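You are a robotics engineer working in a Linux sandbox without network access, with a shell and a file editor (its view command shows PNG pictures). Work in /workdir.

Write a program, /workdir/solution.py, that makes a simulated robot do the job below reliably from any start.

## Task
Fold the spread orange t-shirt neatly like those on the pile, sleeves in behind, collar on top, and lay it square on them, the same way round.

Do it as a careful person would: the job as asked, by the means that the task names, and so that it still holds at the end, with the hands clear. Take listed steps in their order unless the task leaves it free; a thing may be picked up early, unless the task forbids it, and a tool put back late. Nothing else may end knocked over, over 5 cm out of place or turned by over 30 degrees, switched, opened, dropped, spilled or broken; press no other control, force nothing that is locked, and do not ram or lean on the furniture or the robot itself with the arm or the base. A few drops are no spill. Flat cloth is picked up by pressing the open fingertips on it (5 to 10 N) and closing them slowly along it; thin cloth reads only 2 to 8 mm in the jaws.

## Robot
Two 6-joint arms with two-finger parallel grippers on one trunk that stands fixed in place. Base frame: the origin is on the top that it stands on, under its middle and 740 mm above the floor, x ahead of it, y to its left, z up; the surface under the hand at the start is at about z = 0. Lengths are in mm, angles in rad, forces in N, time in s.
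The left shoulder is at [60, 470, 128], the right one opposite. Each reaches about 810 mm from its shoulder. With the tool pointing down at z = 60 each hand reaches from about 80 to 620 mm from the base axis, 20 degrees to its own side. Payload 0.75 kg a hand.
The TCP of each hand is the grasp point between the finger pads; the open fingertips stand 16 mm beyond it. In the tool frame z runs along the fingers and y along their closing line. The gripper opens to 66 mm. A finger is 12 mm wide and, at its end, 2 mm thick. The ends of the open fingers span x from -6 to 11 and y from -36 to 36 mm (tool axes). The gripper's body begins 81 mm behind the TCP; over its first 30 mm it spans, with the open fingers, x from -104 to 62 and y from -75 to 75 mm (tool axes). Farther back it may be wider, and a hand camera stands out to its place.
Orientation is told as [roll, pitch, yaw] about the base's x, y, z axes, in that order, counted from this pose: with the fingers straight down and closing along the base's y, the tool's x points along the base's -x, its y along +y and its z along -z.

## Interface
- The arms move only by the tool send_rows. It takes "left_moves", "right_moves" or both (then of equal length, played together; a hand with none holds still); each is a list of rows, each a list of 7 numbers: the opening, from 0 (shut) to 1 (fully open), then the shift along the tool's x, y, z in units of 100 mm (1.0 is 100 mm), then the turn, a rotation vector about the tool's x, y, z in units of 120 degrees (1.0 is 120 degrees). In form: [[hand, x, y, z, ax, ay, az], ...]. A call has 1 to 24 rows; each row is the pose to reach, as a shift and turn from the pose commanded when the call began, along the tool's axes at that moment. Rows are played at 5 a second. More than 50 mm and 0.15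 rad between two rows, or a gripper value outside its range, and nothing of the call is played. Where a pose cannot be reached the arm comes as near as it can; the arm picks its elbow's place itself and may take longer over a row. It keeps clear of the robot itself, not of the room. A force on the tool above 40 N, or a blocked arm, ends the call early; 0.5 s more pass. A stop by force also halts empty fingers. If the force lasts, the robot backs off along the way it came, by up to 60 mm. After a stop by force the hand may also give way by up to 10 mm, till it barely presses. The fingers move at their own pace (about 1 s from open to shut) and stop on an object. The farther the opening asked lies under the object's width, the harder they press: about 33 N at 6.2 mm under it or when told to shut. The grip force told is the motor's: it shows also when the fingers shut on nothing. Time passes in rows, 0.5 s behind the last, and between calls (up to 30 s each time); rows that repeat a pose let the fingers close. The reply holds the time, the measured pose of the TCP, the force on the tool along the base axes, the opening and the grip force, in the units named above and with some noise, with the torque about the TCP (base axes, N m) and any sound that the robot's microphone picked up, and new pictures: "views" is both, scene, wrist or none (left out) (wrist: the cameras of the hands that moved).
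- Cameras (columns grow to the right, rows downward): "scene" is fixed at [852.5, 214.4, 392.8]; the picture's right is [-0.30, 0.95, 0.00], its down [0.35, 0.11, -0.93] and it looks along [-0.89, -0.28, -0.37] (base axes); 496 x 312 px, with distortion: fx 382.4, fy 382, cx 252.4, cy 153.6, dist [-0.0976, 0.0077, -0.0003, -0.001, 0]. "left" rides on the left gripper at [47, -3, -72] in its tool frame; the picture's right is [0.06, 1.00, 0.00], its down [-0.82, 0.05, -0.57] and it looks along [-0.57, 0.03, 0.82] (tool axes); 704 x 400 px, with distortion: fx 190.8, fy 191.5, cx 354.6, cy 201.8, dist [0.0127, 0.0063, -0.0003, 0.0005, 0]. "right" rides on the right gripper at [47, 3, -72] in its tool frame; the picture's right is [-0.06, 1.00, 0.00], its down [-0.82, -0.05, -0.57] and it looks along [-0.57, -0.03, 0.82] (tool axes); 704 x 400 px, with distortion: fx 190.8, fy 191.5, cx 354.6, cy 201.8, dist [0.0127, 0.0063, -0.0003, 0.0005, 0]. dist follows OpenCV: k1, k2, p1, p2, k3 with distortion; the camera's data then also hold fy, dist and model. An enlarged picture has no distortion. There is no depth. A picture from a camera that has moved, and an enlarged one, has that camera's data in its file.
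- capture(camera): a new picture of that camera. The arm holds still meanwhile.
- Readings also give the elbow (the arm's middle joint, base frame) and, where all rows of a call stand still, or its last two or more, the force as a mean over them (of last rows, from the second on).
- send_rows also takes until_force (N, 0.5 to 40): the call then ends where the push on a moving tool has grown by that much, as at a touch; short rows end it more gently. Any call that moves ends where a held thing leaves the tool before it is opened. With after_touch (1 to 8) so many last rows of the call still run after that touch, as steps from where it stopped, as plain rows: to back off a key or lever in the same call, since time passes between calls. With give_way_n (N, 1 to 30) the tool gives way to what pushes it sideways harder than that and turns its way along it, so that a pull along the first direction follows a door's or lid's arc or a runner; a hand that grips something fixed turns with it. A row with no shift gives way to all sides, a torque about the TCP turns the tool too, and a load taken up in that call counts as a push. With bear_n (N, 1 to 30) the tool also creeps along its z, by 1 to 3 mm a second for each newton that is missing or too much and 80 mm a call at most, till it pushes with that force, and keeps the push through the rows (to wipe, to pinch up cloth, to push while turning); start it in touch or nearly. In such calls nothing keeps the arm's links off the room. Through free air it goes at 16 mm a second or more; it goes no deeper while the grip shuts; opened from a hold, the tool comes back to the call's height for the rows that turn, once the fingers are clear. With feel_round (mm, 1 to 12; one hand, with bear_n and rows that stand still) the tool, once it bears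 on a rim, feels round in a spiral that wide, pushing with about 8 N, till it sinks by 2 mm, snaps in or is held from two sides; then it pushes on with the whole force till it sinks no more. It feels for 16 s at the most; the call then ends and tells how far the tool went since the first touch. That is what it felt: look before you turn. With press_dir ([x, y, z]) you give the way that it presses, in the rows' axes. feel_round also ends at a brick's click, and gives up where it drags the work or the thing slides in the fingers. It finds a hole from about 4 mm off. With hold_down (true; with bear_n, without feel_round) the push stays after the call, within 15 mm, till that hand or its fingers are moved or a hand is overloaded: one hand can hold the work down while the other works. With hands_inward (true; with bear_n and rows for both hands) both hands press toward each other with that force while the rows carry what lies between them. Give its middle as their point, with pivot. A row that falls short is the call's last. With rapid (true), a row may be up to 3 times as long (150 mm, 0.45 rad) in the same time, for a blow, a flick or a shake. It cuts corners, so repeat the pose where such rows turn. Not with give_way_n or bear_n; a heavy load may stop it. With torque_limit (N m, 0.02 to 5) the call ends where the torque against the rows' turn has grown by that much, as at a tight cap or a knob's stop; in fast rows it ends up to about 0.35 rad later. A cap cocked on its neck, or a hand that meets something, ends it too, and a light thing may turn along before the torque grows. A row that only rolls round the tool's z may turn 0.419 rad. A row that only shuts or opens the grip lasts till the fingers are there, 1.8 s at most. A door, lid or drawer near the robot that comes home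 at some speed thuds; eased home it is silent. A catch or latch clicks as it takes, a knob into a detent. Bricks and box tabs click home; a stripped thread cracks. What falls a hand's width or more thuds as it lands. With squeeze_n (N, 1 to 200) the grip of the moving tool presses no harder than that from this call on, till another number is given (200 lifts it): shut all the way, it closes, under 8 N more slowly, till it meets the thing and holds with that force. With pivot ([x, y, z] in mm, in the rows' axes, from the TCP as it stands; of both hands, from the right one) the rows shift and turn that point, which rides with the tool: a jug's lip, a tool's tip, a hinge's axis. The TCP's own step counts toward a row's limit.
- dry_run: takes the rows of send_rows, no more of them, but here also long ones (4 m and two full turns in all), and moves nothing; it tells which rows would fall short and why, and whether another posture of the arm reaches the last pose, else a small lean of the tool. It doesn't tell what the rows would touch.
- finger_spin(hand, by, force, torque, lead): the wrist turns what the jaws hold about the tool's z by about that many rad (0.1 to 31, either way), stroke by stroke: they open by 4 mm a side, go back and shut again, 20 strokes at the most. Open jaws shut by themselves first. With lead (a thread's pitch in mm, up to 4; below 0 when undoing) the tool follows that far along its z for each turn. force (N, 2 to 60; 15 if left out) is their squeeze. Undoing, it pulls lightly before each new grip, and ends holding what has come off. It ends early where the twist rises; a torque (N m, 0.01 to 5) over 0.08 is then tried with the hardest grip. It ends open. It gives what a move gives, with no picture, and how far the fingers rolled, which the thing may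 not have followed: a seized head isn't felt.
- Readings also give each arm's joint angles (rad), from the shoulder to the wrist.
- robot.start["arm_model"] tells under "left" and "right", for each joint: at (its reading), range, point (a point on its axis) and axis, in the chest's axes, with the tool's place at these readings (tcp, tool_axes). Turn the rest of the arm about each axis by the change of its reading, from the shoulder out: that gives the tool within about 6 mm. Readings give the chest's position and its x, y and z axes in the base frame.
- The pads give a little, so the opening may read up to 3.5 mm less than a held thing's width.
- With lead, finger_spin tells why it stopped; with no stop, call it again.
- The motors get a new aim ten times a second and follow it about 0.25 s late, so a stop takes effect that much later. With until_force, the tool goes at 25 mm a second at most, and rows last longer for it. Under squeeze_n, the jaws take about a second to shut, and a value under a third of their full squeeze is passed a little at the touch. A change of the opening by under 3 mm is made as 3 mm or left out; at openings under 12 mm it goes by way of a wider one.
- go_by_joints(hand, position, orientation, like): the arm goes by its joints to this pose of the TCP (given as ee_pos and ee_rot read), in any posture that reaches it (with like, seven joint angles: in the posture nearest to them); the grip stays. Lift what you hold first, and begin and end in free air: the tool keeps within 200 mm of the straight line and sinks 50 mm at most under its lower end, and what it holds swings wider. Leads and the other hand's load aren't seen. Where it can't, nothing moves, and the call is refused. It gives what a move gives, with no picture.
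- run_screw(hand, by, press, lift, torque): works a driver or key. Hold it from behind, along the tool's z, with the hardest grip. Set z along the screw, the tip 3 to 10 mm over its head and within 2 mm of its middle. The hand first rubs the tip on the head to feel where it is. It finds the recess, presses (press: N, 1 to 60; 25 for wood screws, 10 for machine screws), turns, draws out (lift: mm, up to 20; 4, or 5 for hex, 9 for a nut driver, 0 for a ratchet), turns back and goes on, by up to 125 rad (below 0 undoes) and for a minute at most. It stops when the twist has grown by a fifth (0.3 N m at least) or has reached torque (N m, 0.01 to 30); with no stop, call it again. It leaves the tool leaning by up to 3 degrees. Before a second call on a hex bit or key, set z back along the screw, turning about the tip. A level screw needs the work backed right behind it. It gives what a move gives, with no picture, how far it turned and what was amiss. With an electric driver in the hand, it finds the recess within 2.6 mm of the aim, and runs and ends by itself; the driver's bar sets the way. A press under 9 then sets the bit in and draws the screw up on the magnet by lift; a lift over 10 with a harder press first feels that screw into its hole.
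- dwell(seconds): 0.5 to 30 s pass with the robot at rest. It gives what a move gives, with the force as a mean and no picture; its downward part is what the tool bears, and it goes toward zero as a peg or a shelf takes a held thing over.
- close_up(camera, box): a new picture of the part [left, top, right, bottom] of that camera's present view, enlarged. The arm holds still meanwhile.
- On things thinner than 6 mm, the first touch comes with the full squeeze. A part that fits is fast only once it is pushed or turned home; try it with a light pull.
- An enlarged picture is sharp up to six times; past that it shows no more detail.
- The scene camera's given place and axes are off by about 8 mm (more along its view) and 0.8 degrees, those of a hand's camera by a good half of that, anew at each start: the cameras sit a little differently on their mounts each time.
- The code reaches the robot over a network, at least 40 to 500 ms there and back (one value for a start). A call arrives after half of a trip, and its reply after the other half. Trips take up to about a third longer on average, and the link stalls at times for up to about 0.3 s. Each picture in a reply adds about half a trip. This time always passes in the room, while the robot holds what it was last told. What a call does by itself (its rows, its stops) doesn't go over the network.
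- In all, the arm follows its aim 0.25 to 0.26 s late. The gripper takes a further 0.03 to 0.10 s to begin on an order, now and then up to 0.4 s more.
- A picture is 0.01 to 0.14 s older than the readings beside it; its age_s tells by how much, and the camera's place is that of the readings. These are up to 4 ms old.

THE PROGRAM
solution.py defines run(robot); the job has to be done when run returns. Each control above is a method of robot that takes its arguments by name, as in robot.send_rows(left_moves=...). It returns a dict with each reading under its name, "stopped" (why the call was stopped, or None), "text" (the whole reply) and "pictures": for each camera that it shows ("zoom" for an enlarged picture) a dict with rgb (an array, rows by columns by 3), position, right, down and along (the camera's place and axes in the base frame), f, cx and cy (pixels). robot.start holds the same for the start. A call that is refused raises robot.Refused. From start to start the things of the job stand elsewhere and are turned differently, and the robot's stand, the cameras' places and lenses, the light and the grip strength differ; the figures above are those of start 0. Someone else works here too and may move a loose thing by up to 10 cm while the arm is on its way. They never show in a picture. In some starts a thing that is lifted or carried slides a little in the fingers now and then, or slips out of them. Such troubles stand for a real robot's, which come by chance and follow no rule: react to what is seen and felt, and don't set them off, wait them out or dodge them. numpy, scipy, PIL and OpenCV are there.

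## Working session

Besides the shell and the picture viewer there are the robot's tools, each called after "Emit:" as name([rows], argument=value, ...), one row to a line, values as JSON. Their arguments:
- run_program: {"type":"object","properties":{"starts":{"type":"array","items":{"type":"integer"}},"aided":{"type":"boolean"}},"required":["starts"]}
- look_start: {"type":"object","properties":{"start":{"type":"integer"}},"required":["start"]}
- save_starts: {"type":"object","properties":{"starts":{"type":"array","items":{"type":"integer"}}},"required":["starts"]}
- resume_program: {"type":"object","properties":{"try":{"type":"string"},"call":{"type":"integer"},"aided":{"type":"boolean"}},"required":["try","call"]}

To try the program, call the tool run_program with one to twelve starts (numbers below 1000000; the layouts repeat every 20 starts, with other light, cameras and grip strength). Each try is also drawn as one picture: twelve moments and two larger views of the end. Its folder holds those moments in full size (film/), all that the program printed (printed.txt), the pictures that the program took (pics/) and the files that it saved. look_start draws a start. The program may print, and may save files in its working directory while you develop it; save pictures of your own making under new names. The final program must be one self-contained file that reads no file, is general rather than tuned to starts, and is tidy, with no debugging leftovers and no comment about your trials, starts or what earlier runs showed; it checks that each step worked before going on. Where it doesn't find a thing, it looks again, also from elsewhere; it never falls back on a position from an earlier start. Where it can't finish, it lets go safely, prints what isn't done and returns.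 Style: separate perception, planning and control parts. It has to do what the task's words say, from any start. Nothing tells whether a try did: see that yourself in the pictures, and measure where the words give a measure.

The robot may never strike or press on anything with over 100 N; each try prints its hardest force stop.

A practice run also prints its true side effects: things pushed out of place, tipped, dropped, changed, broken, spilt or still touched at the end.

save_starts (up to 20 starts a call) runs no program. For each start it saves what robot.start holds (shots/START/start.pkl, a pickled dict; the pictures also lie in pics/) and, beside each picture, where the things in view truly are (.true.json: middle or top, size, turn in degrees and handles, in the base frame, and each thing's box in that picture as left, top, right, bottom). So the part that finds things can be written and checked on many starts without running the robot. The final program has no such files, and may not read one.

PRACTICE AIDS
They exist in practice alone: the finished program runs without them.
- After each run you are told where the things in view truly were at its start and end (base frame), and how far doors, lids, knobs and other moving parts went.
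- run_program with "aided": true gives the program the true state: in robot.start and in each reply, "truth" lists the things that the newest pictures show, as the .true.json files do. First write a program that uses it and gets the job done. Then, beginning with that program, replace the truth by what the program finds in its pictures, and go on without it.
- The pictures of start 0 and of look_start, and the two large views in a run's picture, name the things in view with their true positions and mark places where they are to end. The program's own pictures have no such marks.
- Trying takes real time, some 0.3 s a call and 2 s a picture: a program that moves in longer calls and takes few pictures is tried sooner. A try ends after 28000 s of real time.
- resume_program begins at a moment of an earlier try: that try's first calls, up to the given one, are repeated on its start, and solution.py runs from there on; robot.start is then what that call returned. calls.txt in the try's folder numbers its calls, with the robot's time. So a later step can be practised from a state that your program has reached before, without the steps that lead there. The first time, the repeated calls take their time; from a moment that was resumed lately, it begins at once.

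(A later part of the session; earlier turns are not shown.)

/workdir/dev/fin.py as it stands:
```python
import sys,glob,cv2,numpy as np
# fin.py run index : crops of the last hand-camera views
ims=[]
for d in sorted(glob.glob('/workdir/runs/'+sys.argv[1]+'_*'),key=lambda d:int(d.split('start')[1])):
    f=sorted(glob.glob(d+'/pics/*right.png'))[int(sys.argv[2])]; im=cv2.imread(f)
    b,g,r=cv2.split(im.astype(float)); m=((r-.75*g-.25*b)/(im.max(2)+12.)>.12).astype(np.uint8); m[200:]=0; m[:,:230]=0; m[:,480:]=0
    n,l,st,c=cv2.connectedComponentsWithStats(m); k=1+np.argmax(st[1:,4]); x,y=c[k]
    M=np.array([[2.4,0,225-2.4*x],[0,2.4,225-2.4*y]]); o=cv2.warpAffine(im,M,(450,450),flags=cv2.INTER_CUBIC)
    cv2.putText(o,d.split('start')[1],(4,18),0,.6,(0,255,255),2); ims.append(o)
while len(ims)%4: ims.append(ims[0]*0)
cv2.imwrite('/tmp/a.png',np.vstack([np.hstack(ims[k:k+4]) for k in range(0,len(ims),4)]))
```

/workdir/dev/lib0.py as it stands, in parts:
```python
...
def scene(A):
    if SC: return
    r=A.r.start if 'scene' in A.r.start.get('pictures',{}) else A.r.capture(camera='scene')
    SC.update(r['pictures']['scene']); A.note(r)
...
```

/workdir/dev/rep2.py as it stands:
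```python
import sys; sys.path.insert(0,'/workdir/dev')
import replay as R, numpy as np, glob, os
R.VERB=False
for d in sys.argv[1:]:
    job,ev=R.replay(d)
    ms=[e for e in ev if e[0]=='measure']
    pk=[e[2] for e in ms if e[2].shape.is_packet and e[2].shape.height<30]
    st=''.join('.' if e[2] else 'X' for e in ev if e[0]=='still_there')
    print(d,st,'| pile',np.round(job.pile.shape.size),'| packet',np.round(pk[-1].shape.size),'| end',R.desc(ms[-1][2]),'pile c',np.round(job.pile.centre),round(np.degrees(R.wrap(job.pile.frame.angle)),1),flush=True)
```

```bash
cd /workdir; python3 dev/fin.py 072 -2; cp /tmp/a.png /tmp/fin072.png; cd dev; sed -i 's/e\[2\].shape.height<30/e[2].shape.height<24/' rep2.py; (ls ../runs | grep -E '^072_' | OMP_NUM_THREADS=1 OPENBLAS_NUM_THREADS=1 timeout 560 xargs -P 2 -n 3 python3 rep2.py) 2>&1 | sort
```

```text
                                                                          ~~^^^^
    print(d,st,'| pile',np.round(job.pile.shape.size),'| packet',np.round(pk[-1].shape.size),'| end',R.desc(ms[-1][2]),'pile c',np.round(job.pile.centre),round(np.degrees(R.wrap(job.pile.frame.angle)),1),flush=True)
  File "/workdir/dev/rep2.py", line 9, in <module>
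072_start147555 ....... | pile [217. 179.] | packet [212. 188.] | end c [ 442.5 -288.1] a 2.1 WLH [198.  212.6  56.2] misfit 15.8 pile c [ 441. -290.] 2.4
072_start37183 ....... | pile [211. 180.] | packet [208. 186.] | end c [ 434.7 -296.8] a 2.5 WLH [193.4 212.   55.5] misfit 14.8 pile c [ 431. -297.] 1.8
072_start471098 ....... | pile [213. 179.] | packet [218. 181.] | end c [ 440.7 -301.1] a -1.6 WLH [186.5 214.1  56.2] misfit 14.1 pile c [ 435. -300.] 2.2
072_start48361 ....... | pile [215. 180.] | packet [215. 183.] | end c [ 441.9 -289.5] a -0.7 WLH [192.9 212.4  54.5] misfit 17.1 pile c [ 436. -293.] 2.2
072_start568107 ....... | pile [216. 184.] | packet [210. 193.] | end c [ 435.1 -297.1] a 5.6 WLH [200.5 207.5  56.4] misfit 18.0 pile c [ 437. -298.] 2.0
072_start582279 .X..... | pile [213. 179.] | packet [208. 187.] | end c [ 438.3 -299.7] a 2.6 WLH [192.  210.9  54. ] misfit 11.9 pile c [ 438. -301.] 1.8
072_start693460 ....... | pile [215. 178.] | packet [213. 188.] | end c [ 446.7 -349.8] a 2.8 WLH [194.2 208.6  57.5] misfit 18.9 pile c [ 443. -348.] 2.0
072_start704646 .X..... | pile [216. 179.] | packet [220. 190.] | end c [ 436.  -347.7] a 5.2 WLH [194.  210.2  56.8] misfit 18.7 pile c [ 434. -349.] 1.5
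072_start815827 ......X | pile [217. 180.] | packet [215. 187.] | end c [ 445.3 -293.8] a -0.6 WLH [190.2 216.9  54.3] misfit 15.2 pile c [ 437. -298.] 1.3
072_start926005 ......X | pile [215. 178.] | packet [218. 182.] | end c [ 434.3 -297.9] a 0.9 WLH [200.8 212.9  57.1] misfit 12.1 pile c [ 433. -297.] 1.9
IndexError: list index out of range
STOP FileNotFoundError(2, 'No such file or directory')
Traceback (most recent call last):
```

View /tmp/fin072.png

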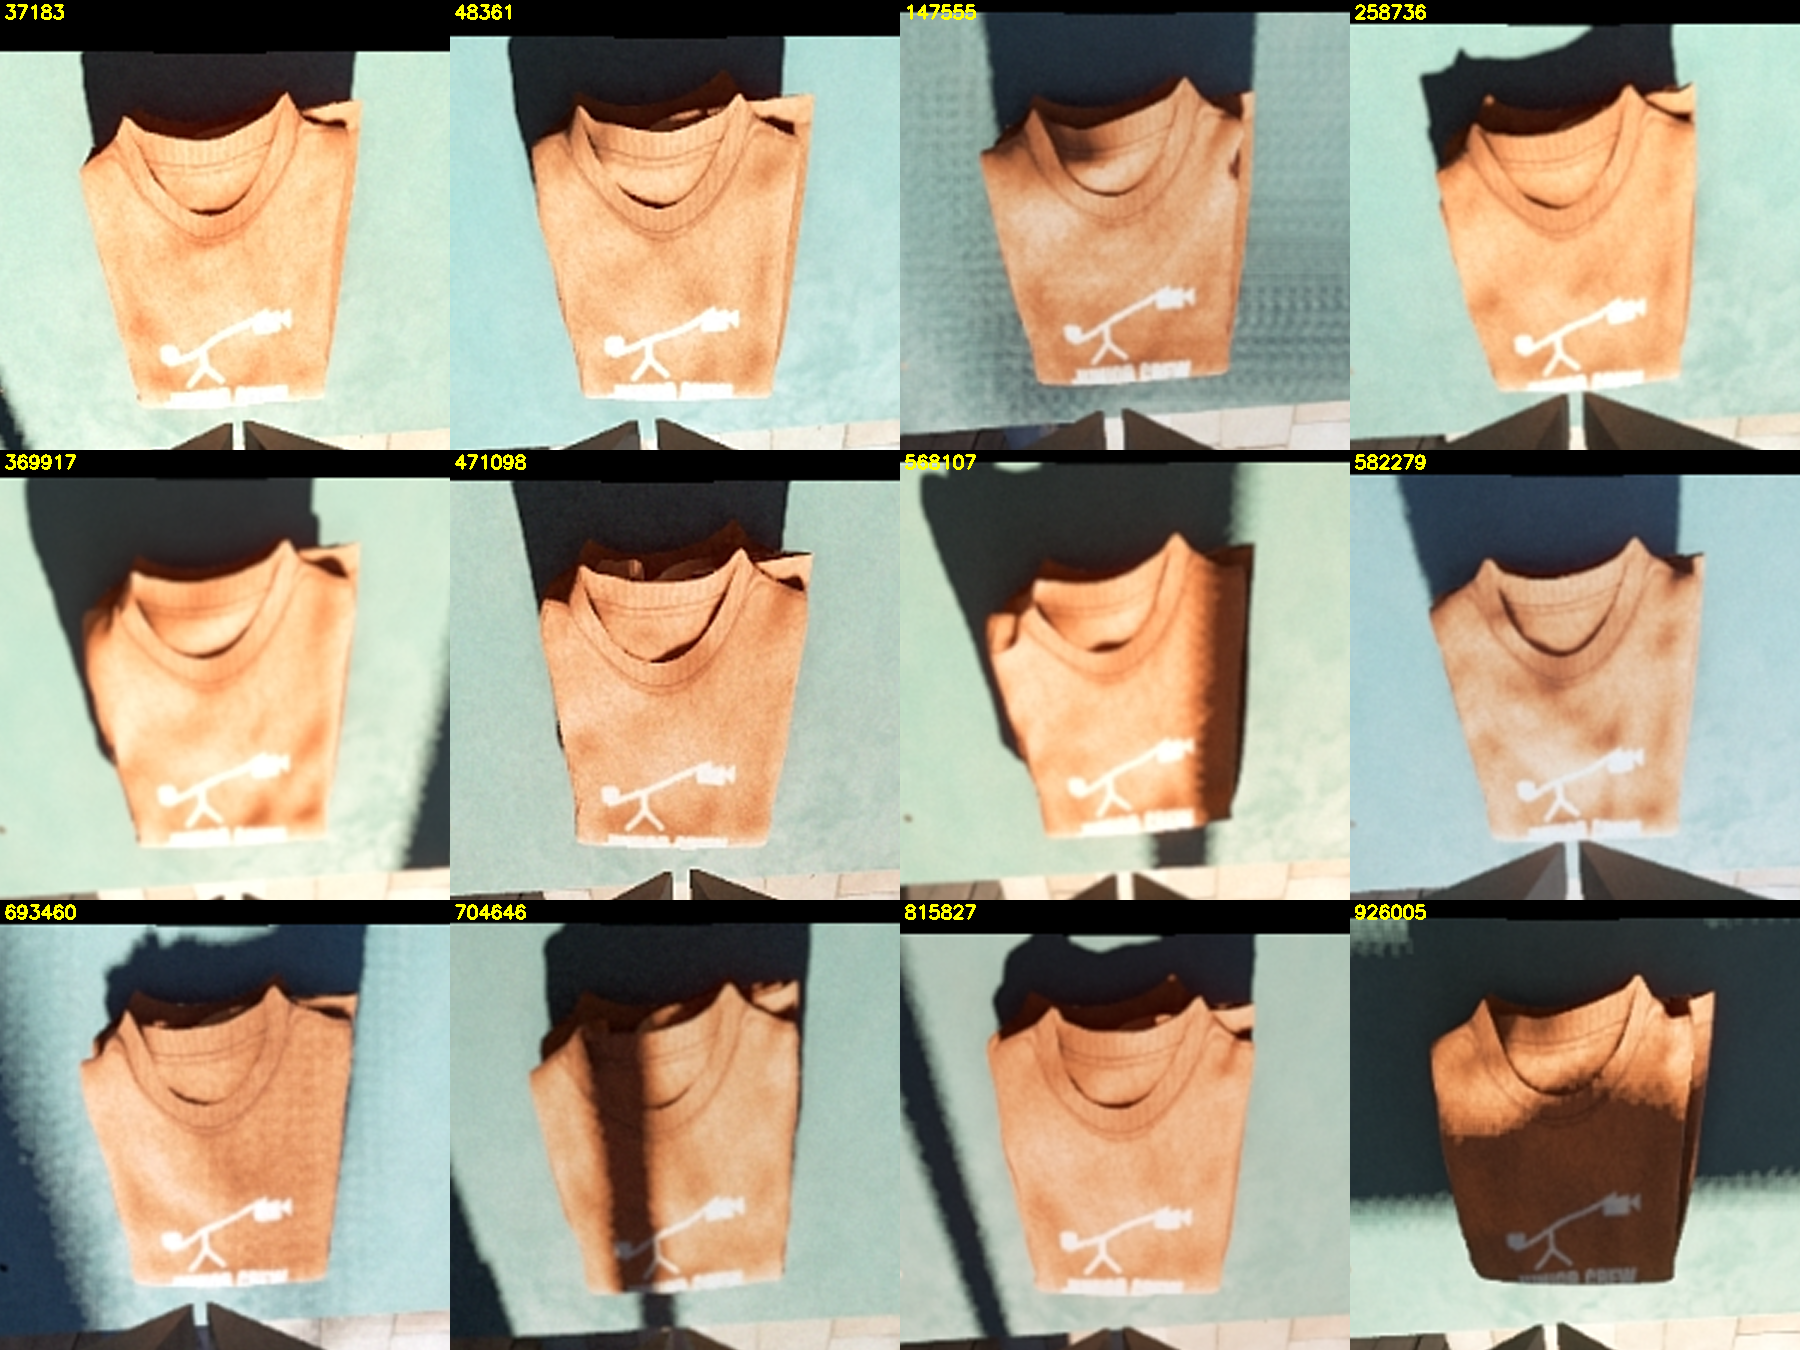

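Emit:
save_starts(starts=[258736])

```text
shots/258736: start.pkl, pics/000_scene.true.json, pics/000_right.true.json, pics/000_left.true.json
```

```bash
cd /workdir/dev; python3 rep2.py 072_start369917; python3 replay.py 072_start258736; ls ../runs/072_start258736/pics | grep png | tr '\n' ' '
```

```text
072_start369917 ......X | pile [212. 182.] | packet [217. 188.] | end c [ 435.2 -295.3] a 3.8 WLH [199.  211.5  55. ] misfit 15.9 pile c [ 433. -295.] 2.7
== finding the shirt 0
== finding the pile 7
measure ['013_right', '014_right'] c [ 440.7 -297.3] a 1.3 WLH [181.4 216.2  29.8] misfit 9.4
measure ['013_right', '014_right'] c [ 452.2 -296.9] a -179.1 WLH [180.  218.4  30.5] misfit 12.1
== folding the sides and sleeves in 10
still_there ['016_left', '016_right'] True
measure ['021_left', '021_right'] c [312.7  46.2] a -85.4 WLH [332.6 450.9   2.5] misfit 6.0
still_there ['022_left', '022_right'] False
measure ['024_left', '024_right'] c [312.6  46.5] a -85.4 WLH [332.6 450.9   2.5] misfit 8.6
measure ['025_right', '027_right'] c [ 439.3 -297.3] a 1.6 WLH [181.4 216.2  29.8] misfit 10.3
measure ['038_left', '038_right'] c [302.9  48.7] a -84.9 WLH [190.1 447.3   5.5] misfit 3.4
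still_there ['039_left', '039_right'] True
measure ['049_left', '049_right'] c [306.   49.1] a -86.3 WLH [184.1 446.5   8.5] misfit 4.8
== folding the collar half on top 35
still_there ['050_left', '050_right'] True
measure ['057_left', '057_right'] c [335.6  -6.2] a -179.2 WLH [182.  444.1   8.5] misfit 8.0
still_there ['058_left', '058_right'] True
measure ['068_right', '069_right'] c [215.7  -8.8] a 0.1 WLH [187.8 215.2  23. ] misfit 11.0
== laying it square on the pile 50
measure ['071_right', '072_right'] c [ 439.6 -297.2] a 1.6 WLH [181.4 216.2  29.8] misfit 10.4
still_there ['073_right'] True
measure ['078_right', '080_right'] c [432.5 -43.5] a 2.3 WLH [187.1 211.1  23. ] misfit 11.9
measure ['081_right', '082_right'] c [ 439.  -297.1] a 1.5 WLH [181.4 216.2  29.8] misfit 10.6
still_there ['084_right'] True
measure ['092_right', '094_right'] c [ 441.5 -295.7] a 6.0 WLH [195.7 204.9  52.7] misfit 23.8
== patting it flat 69
measure ['115_right', '116_right'] c [ 442.7 -295.5] a 5.3 WLH [193.6 211.3  52.7] misfit 19.4
000_left.png 000_right.png 000_scene.png 001_left.png 001_right.png 002_left.png 002_right.png 004_left.png 004_right.png 005_left.png 005_right.png 007_left.png 007_right.png 008_left.png 008_right.png 010_left.png 010_right.png 011_left.png 011_right.png 013_left.png 013_right.png 014_right.png 016_left.png 016_right.png 021_left.png 021_right.png 022_left.png 022_right.png 024_left.png 024_right.png 025_left.png 025_right.png 027_right.png 038_left.png 038_right.png 039_left.png 039_right.png 049_left.png 049_right.png 050_left.png 050_right.png 057_left.png 057_right.png 058_left.png 058_right.png 068_left.png 068_right.png 069_right.png 071_left.png 071_right.png 072_right.png 073_right.png 078_left.png 078_right.png 080_right.png 081_left.png 081_right.png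 082_right.png 084_right.png 092_left.png 092_right.png 094_right.png 115_left.png 115_right.png 116_right.png 
```

Emit:
run_program(starts=[159542,260724,371908,482089,593270,604451,715632,826813,937994,61100,72286,83467])

```text
start 159542: the program ran to its end; ended at 225 s after 85 calls; force stops 0; side effects: none; picture: runs/074_start159542/film.png
truly, at the start (base frame, mm): orange t-shirt middle [356.0, 129.0, 2.0], its own corners (two of the hem, then the upper outer ends) [[594.0, 286.0, 2.0], [580.0, -47.0, 2.0], [231.0, -118.0, 3.0], [252.0, 386.0, 3.0]], the middle of its top edge [153.0, 138.0, 2.0], 100% lying open; folded orange t-shirt middle [437.0, -297.0, 31.0], turned 91.0 degrees; folded orange t-shirt middle [439.0, -300.0, 10.0], turned 89.0 degrees
truly, at the end (base frame, mm): orange t-shirt middle [448.0, -299.0, 53.0], its own corners (two of the hem, then the upper outer ends) [[350.0, -345.0, 44.0], [339.0, -258.0, 53.0], [434.0, -326.0, 51.0], [426.0, -250.0, 51.0]], the middle of its top edge [345.0, -301.0, 55.0], 26% lying open; folded orange t-shirt middle [437.0, -298.0, 31.0], turned 91.0 degrees; folded orange t-shirt middle [439.0, -300.0, 10.0], turned 89.0 degrees
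The shirt lies folded on the pile.

start 260724: the program ran to its end; ended at 239 s after 90 calls; force stops 0; side effects: none; picture: runs/074_start260724/film.png
truly, at the start (base frame, mm): orange t-shirt middle [351.0, 167.0, 2.0], its own corners (two of the hem, then the upper outer ends) [[605.0, 296.0, 2.0], [554.0, -33.0, 2.0], [198.0, -65.0, 3.0], [277.0, 434.0, 3.0]], the middle of its top edge [151.0, 198.0, 2.0], 100% lying open; folded orange t-shirt middle [437.0, -297.0, 31.0], turned 91.0 degrees; folded orange t-shirt middle [439.0, -300.0, 10.0], turned 89.0 degrees
truly, at the end (base frame, mm): orange t-shirt middle [447.0, -299.0, 52.0], its own corners (two of the hem, then the upper outer ends) [[347.0, -337.0, 48.0], [340.0, -257.0, 49.0], [428.0, -323.0, 52.0], [434.0, -257.0, 51.0]], the middle of its top edge [344.0, -308.0, 50.0], 27% lying open; folded orange t-shirt middle [437.0, -297.0, 31.0], turned 91.0 degrees
The shirt lies folded on the pile.

start 371908: the program ran to its end; ended at 211 s after 86 calls; force stops 0; side effects: none; picture: runs/074_start371908/film.png
truly, at the start (base frame, mm): orange t-shirt middle [385.0, 120.0, 2.0], its own corners (two of the hem, then the upper outer ends) [[611.0, 294.0, 2.0], [622.0, -39.0, 2.0], [278.0, -136.0, 3.0], [262.0, 368.0, 3.0]], the middle of its top edge [182.0, 113.0, 2.0], 100% lying open; folded orange t-shirt middle [437.0, -297.0, 31.0], turned 91.0 degrees; folded orange t-shirt middle [439.0, -300.0, 10.0], turned 89.0 degrees
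truly, at the end (base frame, mm): orange t-shirt middle [448.0, -296.0, 53.0], its own corners (two of the hem, then the upper outer ends) [[354.0, -335.0, 45.0], [339.0, -260.0, 49.0], [434.0, -316.0, 55.0], [444.0, -308.0, 46.0]], the middle of its top edge [350.0, -310.0, 44.0], 28% lying open; folded orange t-shirt middle [437.0, -300.0, 31.0], turned 91.0 degrees; folded orange t-shirt middle [439.0, -300.0, 10.0], turned 89.0 degrees
The shirt lies folded on the pile.

start 482089: the program ran to its end; ended at 214 s after 68 calls; force stops 0; side effects: none; picture: runs/074_start482089/film.png
truly, at the start (base frame, mm): orange t-shirt middle [331.0, 111.0, 2.0], its own corners (two of the hem, then the upper outer ends) [[539.0, 306.0, 2.0], [582.0, -24.0, 2.0], [250.0, -154.0, 3.0], [185.0, 347.0, 3.0]], the middle of its top edge [130.0, 85.0, 2.0], 100% lying open; folded orange t-shirt middle [437.0, -297.0, 31.0], turned 91.0 degrees; folded orange t-shirt middle [439.0, -300.0, 10.0], turned 89.0 degrees
truly, at the end (base frame, mm): orange t-shirt middle [444.0, -334.0, 54.0], its own corners (two of the hem, then the upper outer ends) [[340.0, -336.0, 52.0], [351.0, -267.0, 52.0], [432.0, -362.0, 59.0], [458.0, -343.0, 46.0]], the middle of its top edge [342.0, -352.0, 66.0], 27% lying open; folded orange t-shirt middle [437.0, -297.0, 31.0], turned 91.0 degrees; folded orange t-shirt middle [439.0, -300.0, 10.0], turned 89.0 degrees
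Stopped: the folded shirt does not lie square on the pile. Not done: laying it square on the pile, patting it flat.

start 593270: the program ran to its end; ended at 217 s after 85 calls; force stops 0; side effects: none; picture: runs/074_start593270/film.png
truly, at the start (base frame, mm): orange t-shirt middle [332.0, 112.0, 2.0], its own corners (two of the hem, then the upper outer ends) [[581.0, 251.0, 2.0], [543.0, -80.0, 2.0], [189.0, -126.0, 3.0], [246.0, 375.0, 3.0]], the middle of its top edge [130.0, 135.0, 2.0], 100% lying open; folded orange t-shirt middle [437.0, -297.0, 31.0], turned 91.0 degrees; folded orange t-shirt middle [439.0, -300.0, 10.0], turned 89.0 degrees
truly, at the end (base frame, mm): orange t-shirt middle [447.0, -298.0, 53.0], its own corners (two of the hem, then the upper outer ends) [[341.0, -325.0, 51.0], [336.0, -257.0, 56.0], [432.0, -329.0, 54.0], [455.0, -268.0, 46.0]], the middle of its top edge [345.0, -300.0, 56.0], 27% lying open; folded orange t-shirt middle [437.0, -299.0, 31.0], turned 91.0 degrees; folded orange t-shirt middle [439.0, -300.0, 10.0], turned 89.0 degrees
The shirt lies folded on the pile.

start 604451: the program ran to its end; ended at 209 s after 85 calls; force stops 0; side effects: none; picture: runs/074_start604451/film.png
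truly, at the start (base frame, mm): orange t-shirt middle [345.0, 103.0, 2.0], its own corners (two of the hem, then the upper outer ends) [[572.0, 276.0, 2.0], [581.0, -57.0, 2.0], [237.0, -153.0, 3.0], [223.0, 352.0, 3.0]], the middle of its top edge [142.0, 97.0, 2.0], 100% lying open; folded orange t-shirt middle [437.0, -297.0, 31.0], turned 91.0 degrees; folded orange t-shirt middle [439.0, -300.0, 10.0], turned 89.0 degrees
truly, at the end (base frame, mm): orange t-shirt middle [448.0, -300.0, 52.0], its own corners (two of the hem, then the upper outer ends) [[340.0, -344.0, 56.0], [338.0, -264.0, 52.0], [436.0, -343.0, 55.0], [453.0, -306.0, 46.0]], the middle of its top edge [348.0, -305.0, 49.0], 28% lying open; folded orange t-shirt middle [437.0, -298.0, 31.0], turned 91.0 degrees; folded orange t-shirt middle [439.0, -300.0, 10.0], turned 89.0 degrees
The shirt lies folded on the pile.

start 715632: the program ran to its end; ended at 238 s after 85 calls; force stops 0; side effects: none; picture: runs/074_start715632/film.png
truly, at the start (base frame, mm): orange t-shirt middle [365.0, 117.0, 2.0], its own corners (two of the hem, then the upper outer ends) [[605.0, 271.0, 2.0], [587.0, -61.0, 2.0], [237.0, -129.0, 3.0], [263.0, 375.0, 3.0]], the middle of its top edge [162.0, 128.0, 2.0], 100% lying open; folded orange t-shirt middle [437.0, -297.0, 31.0], turned 91.0 degrees; folded orange t-shirt middle [439.0, -300.0, 10.0], turned 89.0 degrees
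truly, at the end (base frame, mm): orange t-shirt middle [446.0, -298.0, 53.0], its own corners (two of the hem, then the upper outer ends) [[343.0, -340.0, 55.0], [335.0, -259.0, 52.0], [436.0, -311.0, 54.0], [442.0, -295.0, 46.0]], the middle of its top edge [349.0, -305.0, 48.0], 28% lying open; folded orange t-shirt middle [437.0, -297.0, 31.0], turned 91.0 degrees; folded orange t-shirt middle [439.0, -300.0, 10.0], turned 89.0 degrees
The shirt lies folded on the pile.

start 826813: the program ran to its end; ended at 239 s after 91 calls; force stops 0; side effects: none; picture: runs/074_start826813/film.png
truly, at the start (base frame, mm): orange t-shirt middle [332.0, 110.0, 2.0], its own corners (two of the hem, then the upper outer ends) [[551.0, 292.0, 2.0], [575.0, -40.0, 2.0], [235.0, -150.0, 3.0], [199.0, 353.0, 3.0]], the middle of its top edge [130.0, 95.0, 2.0], 100% lying open; folded orange t-shirt middle [437.0, -297.0, 31.0], turned 91.0 degrees; folded orange t-shirt middle [439.0, -300.0, 10.0], turned 89.0 degrees
truly, at the end (base frame, mm): orange t-shirt middle [443.0, -298.0, 53.0], its own corners (two of the hem, then the upper outer ends) [[343.0, -353.0, 44.0], [330.0, -267.0, 57.0], [422.0, -321.0, 50.0], [428.0, -248.0, 51.0]], the middle of its top edge [344.0, -308.0, 60.0], 27% lying open; folded orange t-shirt middle [437.0, -297.0, 31.0], turned 91.0 degrees; folded orange t-shirt middle [439.0, -300.0, 10.0], turned 89.0 degrees
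The shirt lies folded on the pile.

start 937994: the program ran to its end; ended at 224 s after 85 calls; force stops 0; side effects: none; picture: runs/074_start937994/film.png
truly, at the start (base frame, mm): orange t-shirt middle [367.0, 160.0, 2.0], its own corners (two of the hem, then the upper outer ends) [[615.0, 300.0, 2.0], [579.0, -31.0, 2.0], [225.0, -79.0, 3.0], [281.0, 423.0, 3.0]], the middle of its top edge [165.0, 182.0, 2.0], 100% lying open; folded orange t-shirt middle [437.0, -297.0, 31.0], turned 91.0 degrees; folded orange t-shirt middle [439.0, -300.0, 10.0], turned 89.0 degrees
truly, at the end (base frame, mm): orange t-shirt middle [449.0, -298.0, 53.0], its own corners (two of the hem, then the upper outer ends) [[341.0, -346.0, 51.0], [333.0, -258.0, 55.0], [430.0, -343.0, 62.0], [476.0, -321.0, 57.0]], the middle of its top edge [352.0, -298.0, 57.0], 28% lying open; folded orange t-shirt middle [437.0, -298.0, 31.0], turned 91.0 degrees; folded orange t-shirt middle [439.0, -300.0, 10.0], turned 89.0 degrees
The shirt lies folded on the pile.

start 61100: the program ran to its end; ended at 216 s after 85 calls; force stops 0; side effects: none; picture: runs/074_start61100/film.png
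truly, at the start (base frame, mm): orange t-shirt middle [374.0, 69.0, 2.0], its own corners (two of the hem, then the upper outer ends) [[608.0, 232.0, 2.0], [603.0, -101.0, 2.0], [255.0, -181.0, 3.0], [263.0, 323.0, 3.0]], the middle of its top edge [171.0, 72.0, 2.0], 100% lying open; folded orange t-shirt middle [437.0, -347.0, 31.0], turned 91.0 degrees; folded orange t-shirt middle [439.0, -350.0, 10.0], turned 89.0 degrees
truly, at the end (base frame, mm): orange t-shirt middle [447.0, -347.0, 53.0], its own corners (two of the hem, then the upper outer ends) [[340.0, -390.0, 50.0], [341.0, -302.0, 55.0], [428.0, -370.0, 54.0], [463.0, -354.0, 46.0]], the middle of its top edge [347.0, -348.0, 57.0], 27% lying open; folded orange t-shirt middle [437.0, -348.0, 31.0], turned 91.0 degrees
The shirt lies folded on the pile.

start 72286: the program ran to its end; ended at 223 s after 85 calls; force stops 0; side effects: none; picture: runs/074_start72286/film.png
truly, at the start (base frame, mm): orange t-shirt middle [390.0, 55.0, 2.0], its own corners (two of the hem, then the upper outer ends) [[623.0, 219.0, 2.0], [619.0, -114.0, 2.0], [272.0, -196.0, 3.0], [278.0, 309.0, 3.0]], the middle of its top edge [187.0, 58.0, 2.0], 100% lying open; folded orange t-shirt middle [437.0, -347.0, 31.0], turned 91.0 degrees; folded orange t-shirt middle [439.0, -350.0, 10.0], turned 89.0 degrees
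truly, at the end (base frame, mm): orange t-shirt middle [446.0, -349.0, 53.0], its own corners (two of the hem, then the upper outer ends) [[346.0, -395.0, 45.0], [341.0, -309.0, 52.0], [428.0, -374.0, 50.0], [430.0, -328.0, 47.0]], the middle of its top edge [344.0, -355.0, 50.0], 28% lying open; folded orange t-shirt middle [437.0, -352.0, 31.0], turned 91.0 degrees; folded orange t-shirt middle [439.0, -351.0, 10.0], turned 89.0 degrees
The shirt lies folded on the pile.

start 83467: the program ran to its end; ended at 213 s after 86 calls; force stops 0; side effects: none; picture: runs/074_start83467/film.png
truly, at the start (base frame, mm): orange t-shirt middle [333.0, 154.0, 2.0], its own corners (two of the hem, then the upper outer ends) [[542.0, 348.0, 2.0], [583.0, 17.0, 2.0], [250.0, -110.0, 3.0], [188.0, 391.0, 3.0]], the middle of its top edge [132.0, 130.0, 2.0], 100% lying open; folded orange t-shirt middle [437.0, -297.0, 31.0], turned 91.0 degrees; folded orange t-shirt middle [439.0, -300.0, 10.0], turned 89.0 degrees
truly, at the end (base frame, mm): orange t-shirt middle [446.0, -299.0, 54.0], its own corners (two of the hem, then the upper outer ends) [[343.0, -333.0, 50.0], [344.0, -257.0, 57.0], [432.0, -332.0, 56.0], [459.0, -310.0, 47.0]], the middle of its top edge [343.0, -303.0, 50.0], 27% lying open; folded orange t-shirt middle [437.0, -299.0, 31.0], turned 91.0 degrees
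The shirt lies folded on the pile.
```

```bash
cd /workdir/dev; python3 replay.py 074_start482089; sed -n 38,70p ../runs/074_start482089/calls.txt | cut -c1-60 | tr '\n' ';'; echo; ls ../runs/074_start482089/pics | grep png | tail -22 | tr '\n' ' '; ls ../runs/074_start482089/film; python3 - <<'E'
import cv2,glob,numpy as np
fs=sorted(glob.glob('/workdir/runs/074_start482089/pics/*right.png'))[-12:]
ims=[]
for f in fs:
    im=cv2.resize(cv2.imread(f)[:230,130:530],None,fx=1.5,fy=1.5,interpolation=cv2.INTER_CUBIC); cv2.putText(im,f[-13:-4],(4,18),0,.6,(0,0,255),2); ims.append(im)
cv2.imwrite('/tmp/a.png',np.vstack([np.hstack(ims[k:k+3]) for k in range(0,12,3)]))
E
```

```text
== finding the shirt 0
== finding the pile 7
measure ['013_right', '014_right'] c [ 442.  -294.5] a 0.7 WLH [180.1 214.4  29.1] misfit 8.1
measure ['013_right', '014_right'] c [ 453.7 -294.6] a -180.0 WLH [179.4 217.3  28.9] misfit 11.2
== folding the sides and sleeves in 10
still_there ['016_left', '016_right'] True
measure ['023_left', '023_right'] c [314.5  48.4] a -84.5 WLH [333.3 449.9   2.5] misfit 4.5
still_there ['025_left', '025_right'] True
measure ['035_left', '035_right'] c [305.3  49.3] a -84.5 WLH [177.7 447.2   5.5] misfit 5.0
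still_there ['036_left', '036_right'] True
measure ['046_left', '046_right'] c [312.5  48.5] a -85.5 WLH [175.  444.3   8.5] misfit 5.2
== folding the collar half on top 32
still_there ['048_left', '048_right'] True
measure ['055_left', '055_right'] c [335.3  -4.1] a -177.4 WLH [171.3 444.6   8.5] misfit 7.0
still_there ['057_left', '057_right'] True
measure ['066_right', '068_right'] c [221.6  -8.3] a 3.0 WLH [178.1 212.3  23. ] misfit 9.0
== laying it square on the pile 47
measure ['069_right', '071_right'] c [ 441.3 -294.5] a 1.8 WLH [180.1 214.4  29.1] misfit 7.8
still_there ['072_right'] True
measure ['077_right', '078_right'] c [435.4 -43.1] a 3.7 WLH [179.1 213.6  23. ] misfit 5.4
measure ['080_right', '081_right'] c [ 441.  -294.8] a 1.7 WLH [180.1 214.4  29.1] misfit 8.8
still_there ['082_right'] True
measure ['093_right', '095_right'] c [ 428.8 -309.2] a -1.3 WLH [211.3 185.4  52. ] misfit 41.4
STOP Trouble('the folded shirt does not lie square on the pile')
38 116.7 s send_rows;39 120.4 s send_rows;40 122.4 s send_rows;41 125.9 s send_rows;42 127.7 s send_rows;43 129.4 s send_rows;44 133.0 s send_rows;45 136.4 s send_rows;46 140.9 s send_rows;47 145.1 s send_rows;48 149.1 s send_rows;49 153.3 s send_rows;50 156.8 s send_rows;51 158.7 s send_rows;52 162.1 s send_rows;53 163.3 s send_rows;54 166.4 s send_rows;55 170.6 s send_rows;56 174.5 s send_rows;57 178.7 s send_rows;58 182.9 s send_rows;59 184.7 s send_rows;60 188.1 s send_rows;61 189.9 s send_rows;62 191.6 s send_rows;63 195.9 s send_rows;64 198.5 s send_rows;65 201.6 s send_rows;66 205.7 s send_rows;67 209.8 s send_rows;68 214.0 s send_rows;
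057_left.png 057_right.png 066_left.png 066_right.png 068_right.png 069_left.png 069_right.png 071_right.png 072_right.png 077_left.png 077_right.png 078_right.png 080_left.png 080_right.png 081_right.png 082_right.png 091_left.png 091_right.png 092_right.png 093_left.png 093_right.png 095_right.png 00_0s.png
01_21s.png
02_37s.png
03_56s.png
04_67s.png
05_86s.png
06_99s.png
07_117s.png
08_133s.png
09_159s.png
10_183s.png
11_214s.png
```

View /tmp/a.png

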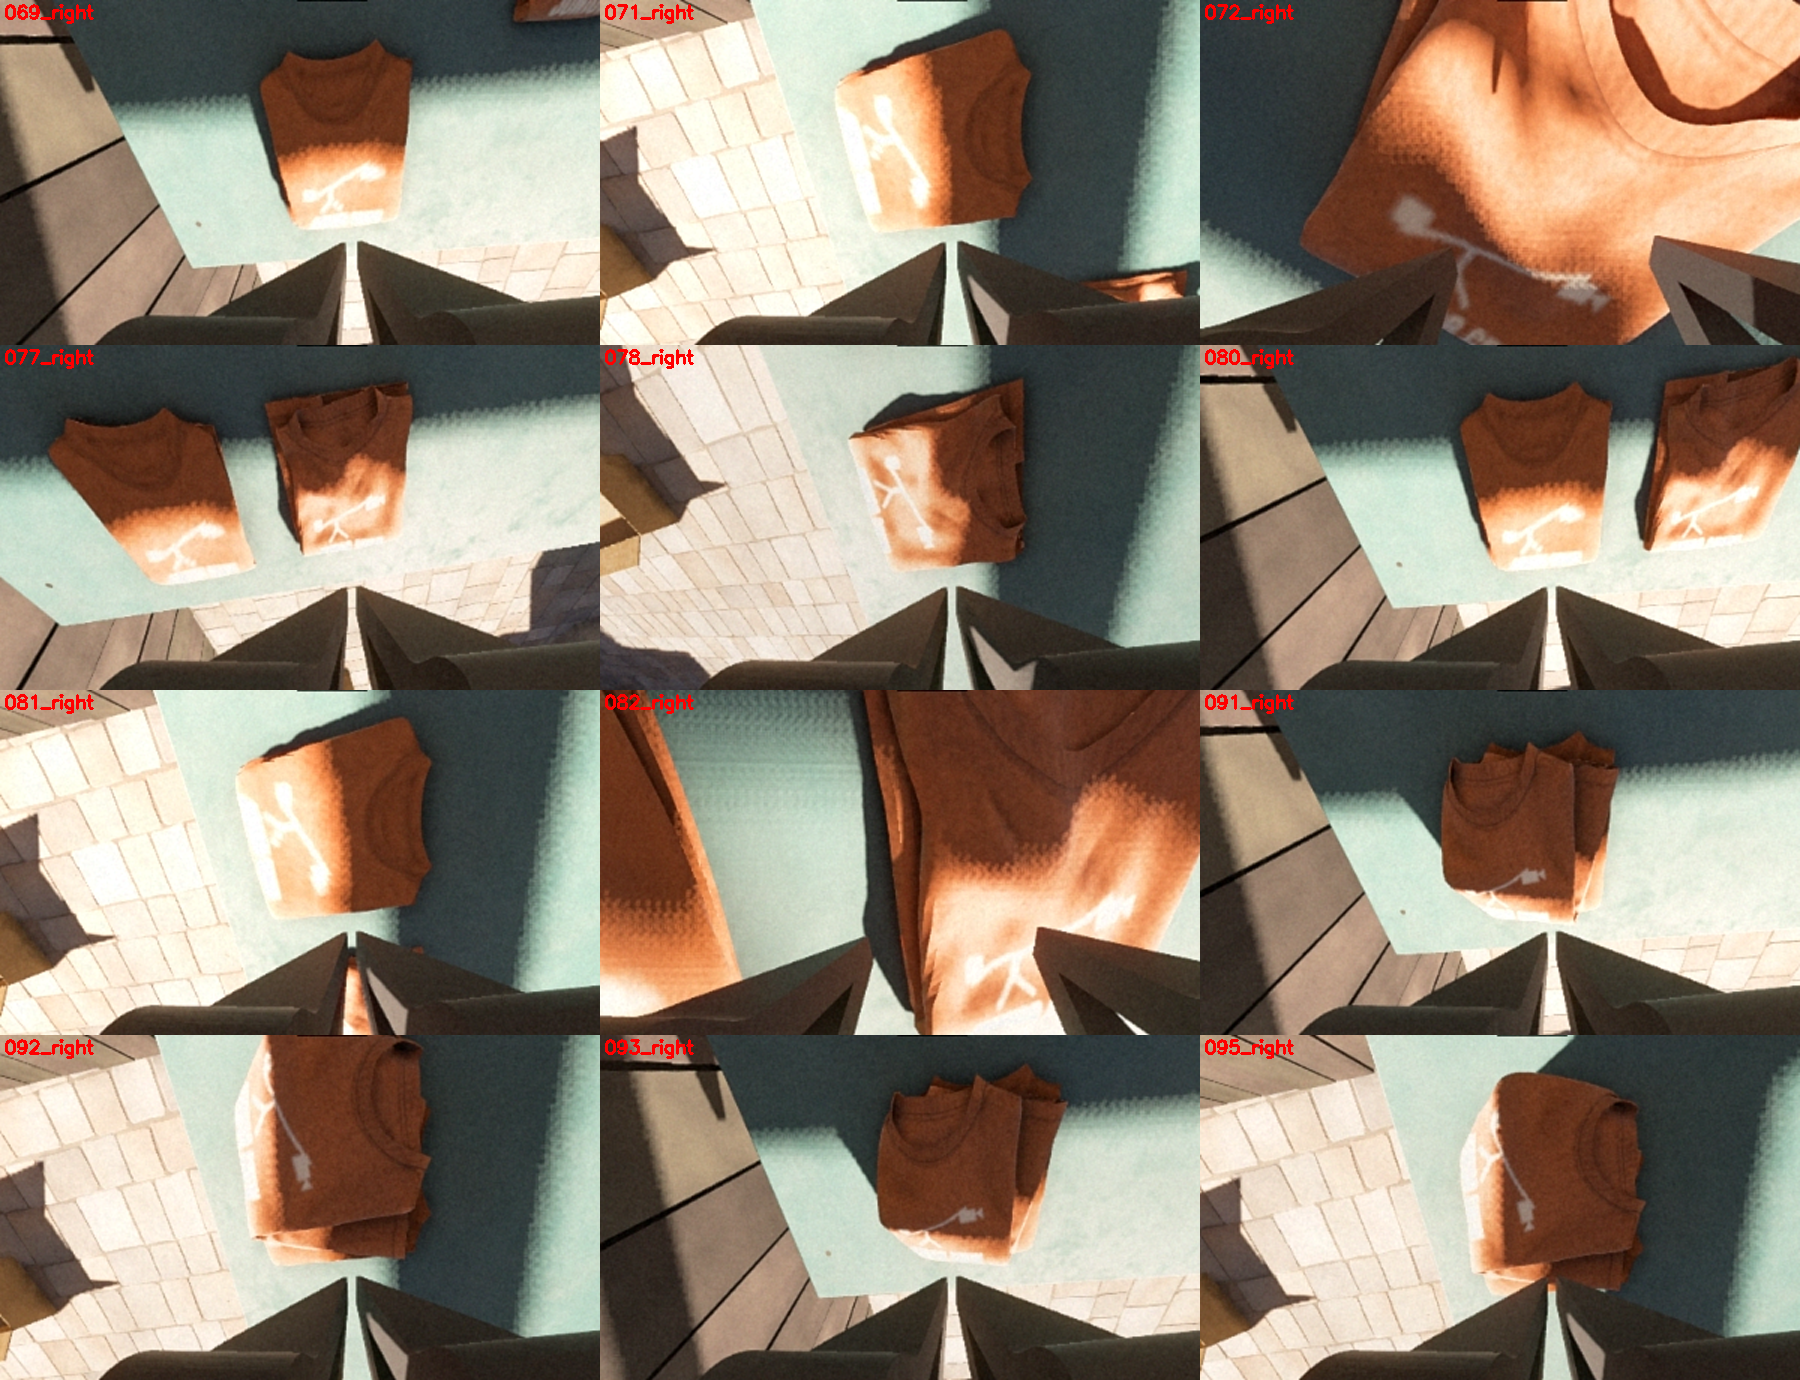

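```bash
cd /workdir; cat > solution.py <<'E'
def run(robot):
    s = robot.start
    print({k: s[k] for k in s if k.startswith("right_") and "joint" not in k})
    robot.capture(camera="right")
    robot.capture(camera="left")
    robot.capture(camera="scene")
E
```

```text
(no output)
```

Emit:
resume_program(try="074_start482089", call=60)

```text
start 482089: the program ran to its end; ended at 190 s after 3 calls; force stops 0; side effects: crew tee is still touched; picture: runs/075_start482089/film.png
truly, at the start (base frame, mm): orange t-shirt middle [331.0, 111.0, 2.0], its own corners (two of the hem, then the upper outer ends) [[539.0, 306.0, 2.0], [582.0, -24.0, 2.0], [250.0, -154.0, 3.0], [185.0, 347.0, 3.0]], the middle of its top edge [130.0, 85.0, 2.0], 100% lying open; folded orange t-shirt middle [437.0, -297.0, 31.0], turned 91.0 degrees; folded orange t-shirt middle [439.0, -300.0, 10.0], turned 89.0 degrees
truly, at the end (base frame, mm): orange t-shirt middle [444.0, -44.0, 13.0], its own corners (two of the hem, then the upper outer ends) [[334.0, -81.0, 13.0], [340.0, -18.0, 14.0], [433.0, -66.0, 14.0], [463.0, -56.0, 5.0]], the middle of its top edge [342.0, -64.0, 14.0], 24% lying open; folded orange t-shirt middle [437.0, -297.0, 31.0], turned 91.0 degrees; folded orange t-shirt middle [439.0, -300.0, 10.0], turned 89.0 degrees
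{'right_ee_pos': [443.6, -111.3, 14.2], 'right_ee_rot': [0.398, -0.021, 0.101], 'right_force': [0.0, -1.8, 9.2], 'right_wrist_torque': [-0.01, 0.1, 0.08], 'right_finger_gap': 6.8, 'right_finger_force': 22.4, 'right_elbow': [234.9, -343.0, 344.0]}
```

Emit:
resume_program(try="074_start482089", call=63)

```text
start 482089: the program ran to its end; ended at 197 s after 3 calls; force stops 0; side effects: crew tee is still touched; picture: runs/076_start482089/film.png
truly, at the start (base frame, mm): orange t-shirt middle [331.0, 111.0, 2.0], its own corners (two of the hem, then the upper outer ends) [[539.0, 306.0, 2.0], [582.0, -24.0, 2.0], [250.0, -154.0, 3.0], [185.0, 347.0, 3.0]], the middle of its top edge [130.0, 85.0, 2.0], 100% lying open; folded orange t-shirt middle [437.0, -297.0, 31.0], turned 91.0 degrees; folded orange t-shirt middle [439.0, -300.0, 10.0], turned 89.0 degrees
truly, at the end (base frame, mm): orange t-shirt middle [446.0, -301.0, 56.0], its own corners (two of the hem, then the upper outer ends) [[342.0, -331.0, 56.0], [344.0, -265.0, 51.0], [432.0, -329.0, 57.0], [464.0, -315.0, 47.0]], the middle of its top edge [343.0, -316.0, 60.0], 25% lying open; folded orange t-shirt middle [437.0, -297.0, 31.0], turned 91.0 degrees; folded orange t-shirt middle [439.0, -300.0, 10.0], turned 89.0 degrees
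{'right_ee_pos': [438.4, -381.0, 64.8], 'right_ee_rot': [0.672, 0.04, 0.094], 'right_force': [0.6, 0.8, 0.8], 'right_wrist_torque': [-0.11, -0.05, 0.01], 'right_finger_gap': 6.0, 'right_finger_force': 20.2, 'right_elbow': [211.9, -483.0, 393.0]}
```

Emit:
resume_program(try="074_start482089", call=64)

```text
start 482089: the program ran to its end; ended at 200 s after 3 calls; force stops 0; side effects: crew tee is still touched; picture: runs/077_start482089/film.png
truly, at the start (base frame, mm): orange t-shirt middle [331.0, 111.0, 2.0], its own corners (two of the hem, then the upper outer ends) [[539.0, 306.0, 2.0], [582.0, -24.0, 2.0], [250.0, -154.0, 3.0], [185.0, 347.0, 3.0]], the middle of its top edge [130.0, 85.0, 2.0], 100% lying open; folded orange t-shirt middle [437.0, -297.0, 31.0], turned 91.0 degrees; folded orange t-shirt middle [439.0, -300.0, 10.0], turned 89.0 degrees
truly, at the end (base frame, mm): orange t-shirt middle [445.0, -326.0, 64.0], its own corners (two of the hem, then the upper outer ends) [[342.0, -337.0, 51.0], [348.0, -266.0, 56.0], [438.0, -352.0, 64.0], [461.0, -332.0, 47.0]], the middle of its top edge [348.0, -344.0, 58.0], 26% lying open; folded orange t-shirt middle [437.0, -297.0, 31.0], turned 91.0 degrees; folded orange t-shirt middle [439.0, -300.0, 10.0], turned 89.0 degrees
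{'right_ee_pos': [444.8, -444.0, 120.4], 'right_ee_rot': [0.663, 0.051, 0.073], 'right_force': [0.8, 0.4, -2.0], 'right_wrist_torque': [-0.03, -0.06, -0.02], 'right_finger_gap': 26.0, 'right_finger_force': 0.0, 'right_elbow': [195.9, -502.0, 400.0]}
```

```bash
cd /workdir; cp dev/main.py solution.py; ls runs | tail -4; for d in $(ls -d runs/* | tail -3); do ls $d/pics; done
```

```text
074_start937994
075_start482089
076_start482089
077_start482089
087_right.json
087_right.png
088_left.json
088_left.png
089_scene.json
089_scene.png
092_right.json
092_right.png
093_left.json
093_left.png
094_scene.json
094_scene.png
093_right.json
093_right.png
094_left.json
094_left.png
095_scene.json
095_scene.png
```

```bash
cd /workdir; python3 - <<'E'
import cv2,glob,numpy as np
rows=[]
for r in('075','076','077'):
    a=cv2.imread(glob.glob(f'runs/{r}_*/pics/*right.png')[0]); s=cv2.imread(glob.glob(f'runs/{r}_*/pics/*scene.png')[0])
    a=np.uint8(255*(a/255.)**.7)
    rows.append(np.hstack([cv2.resize(a,(880,500)),cv2.resize(s,(795,500))]))
cv2.imwrite('/tmp/a.png',np.vstack(rows))
E
```

```text
(no output)
```

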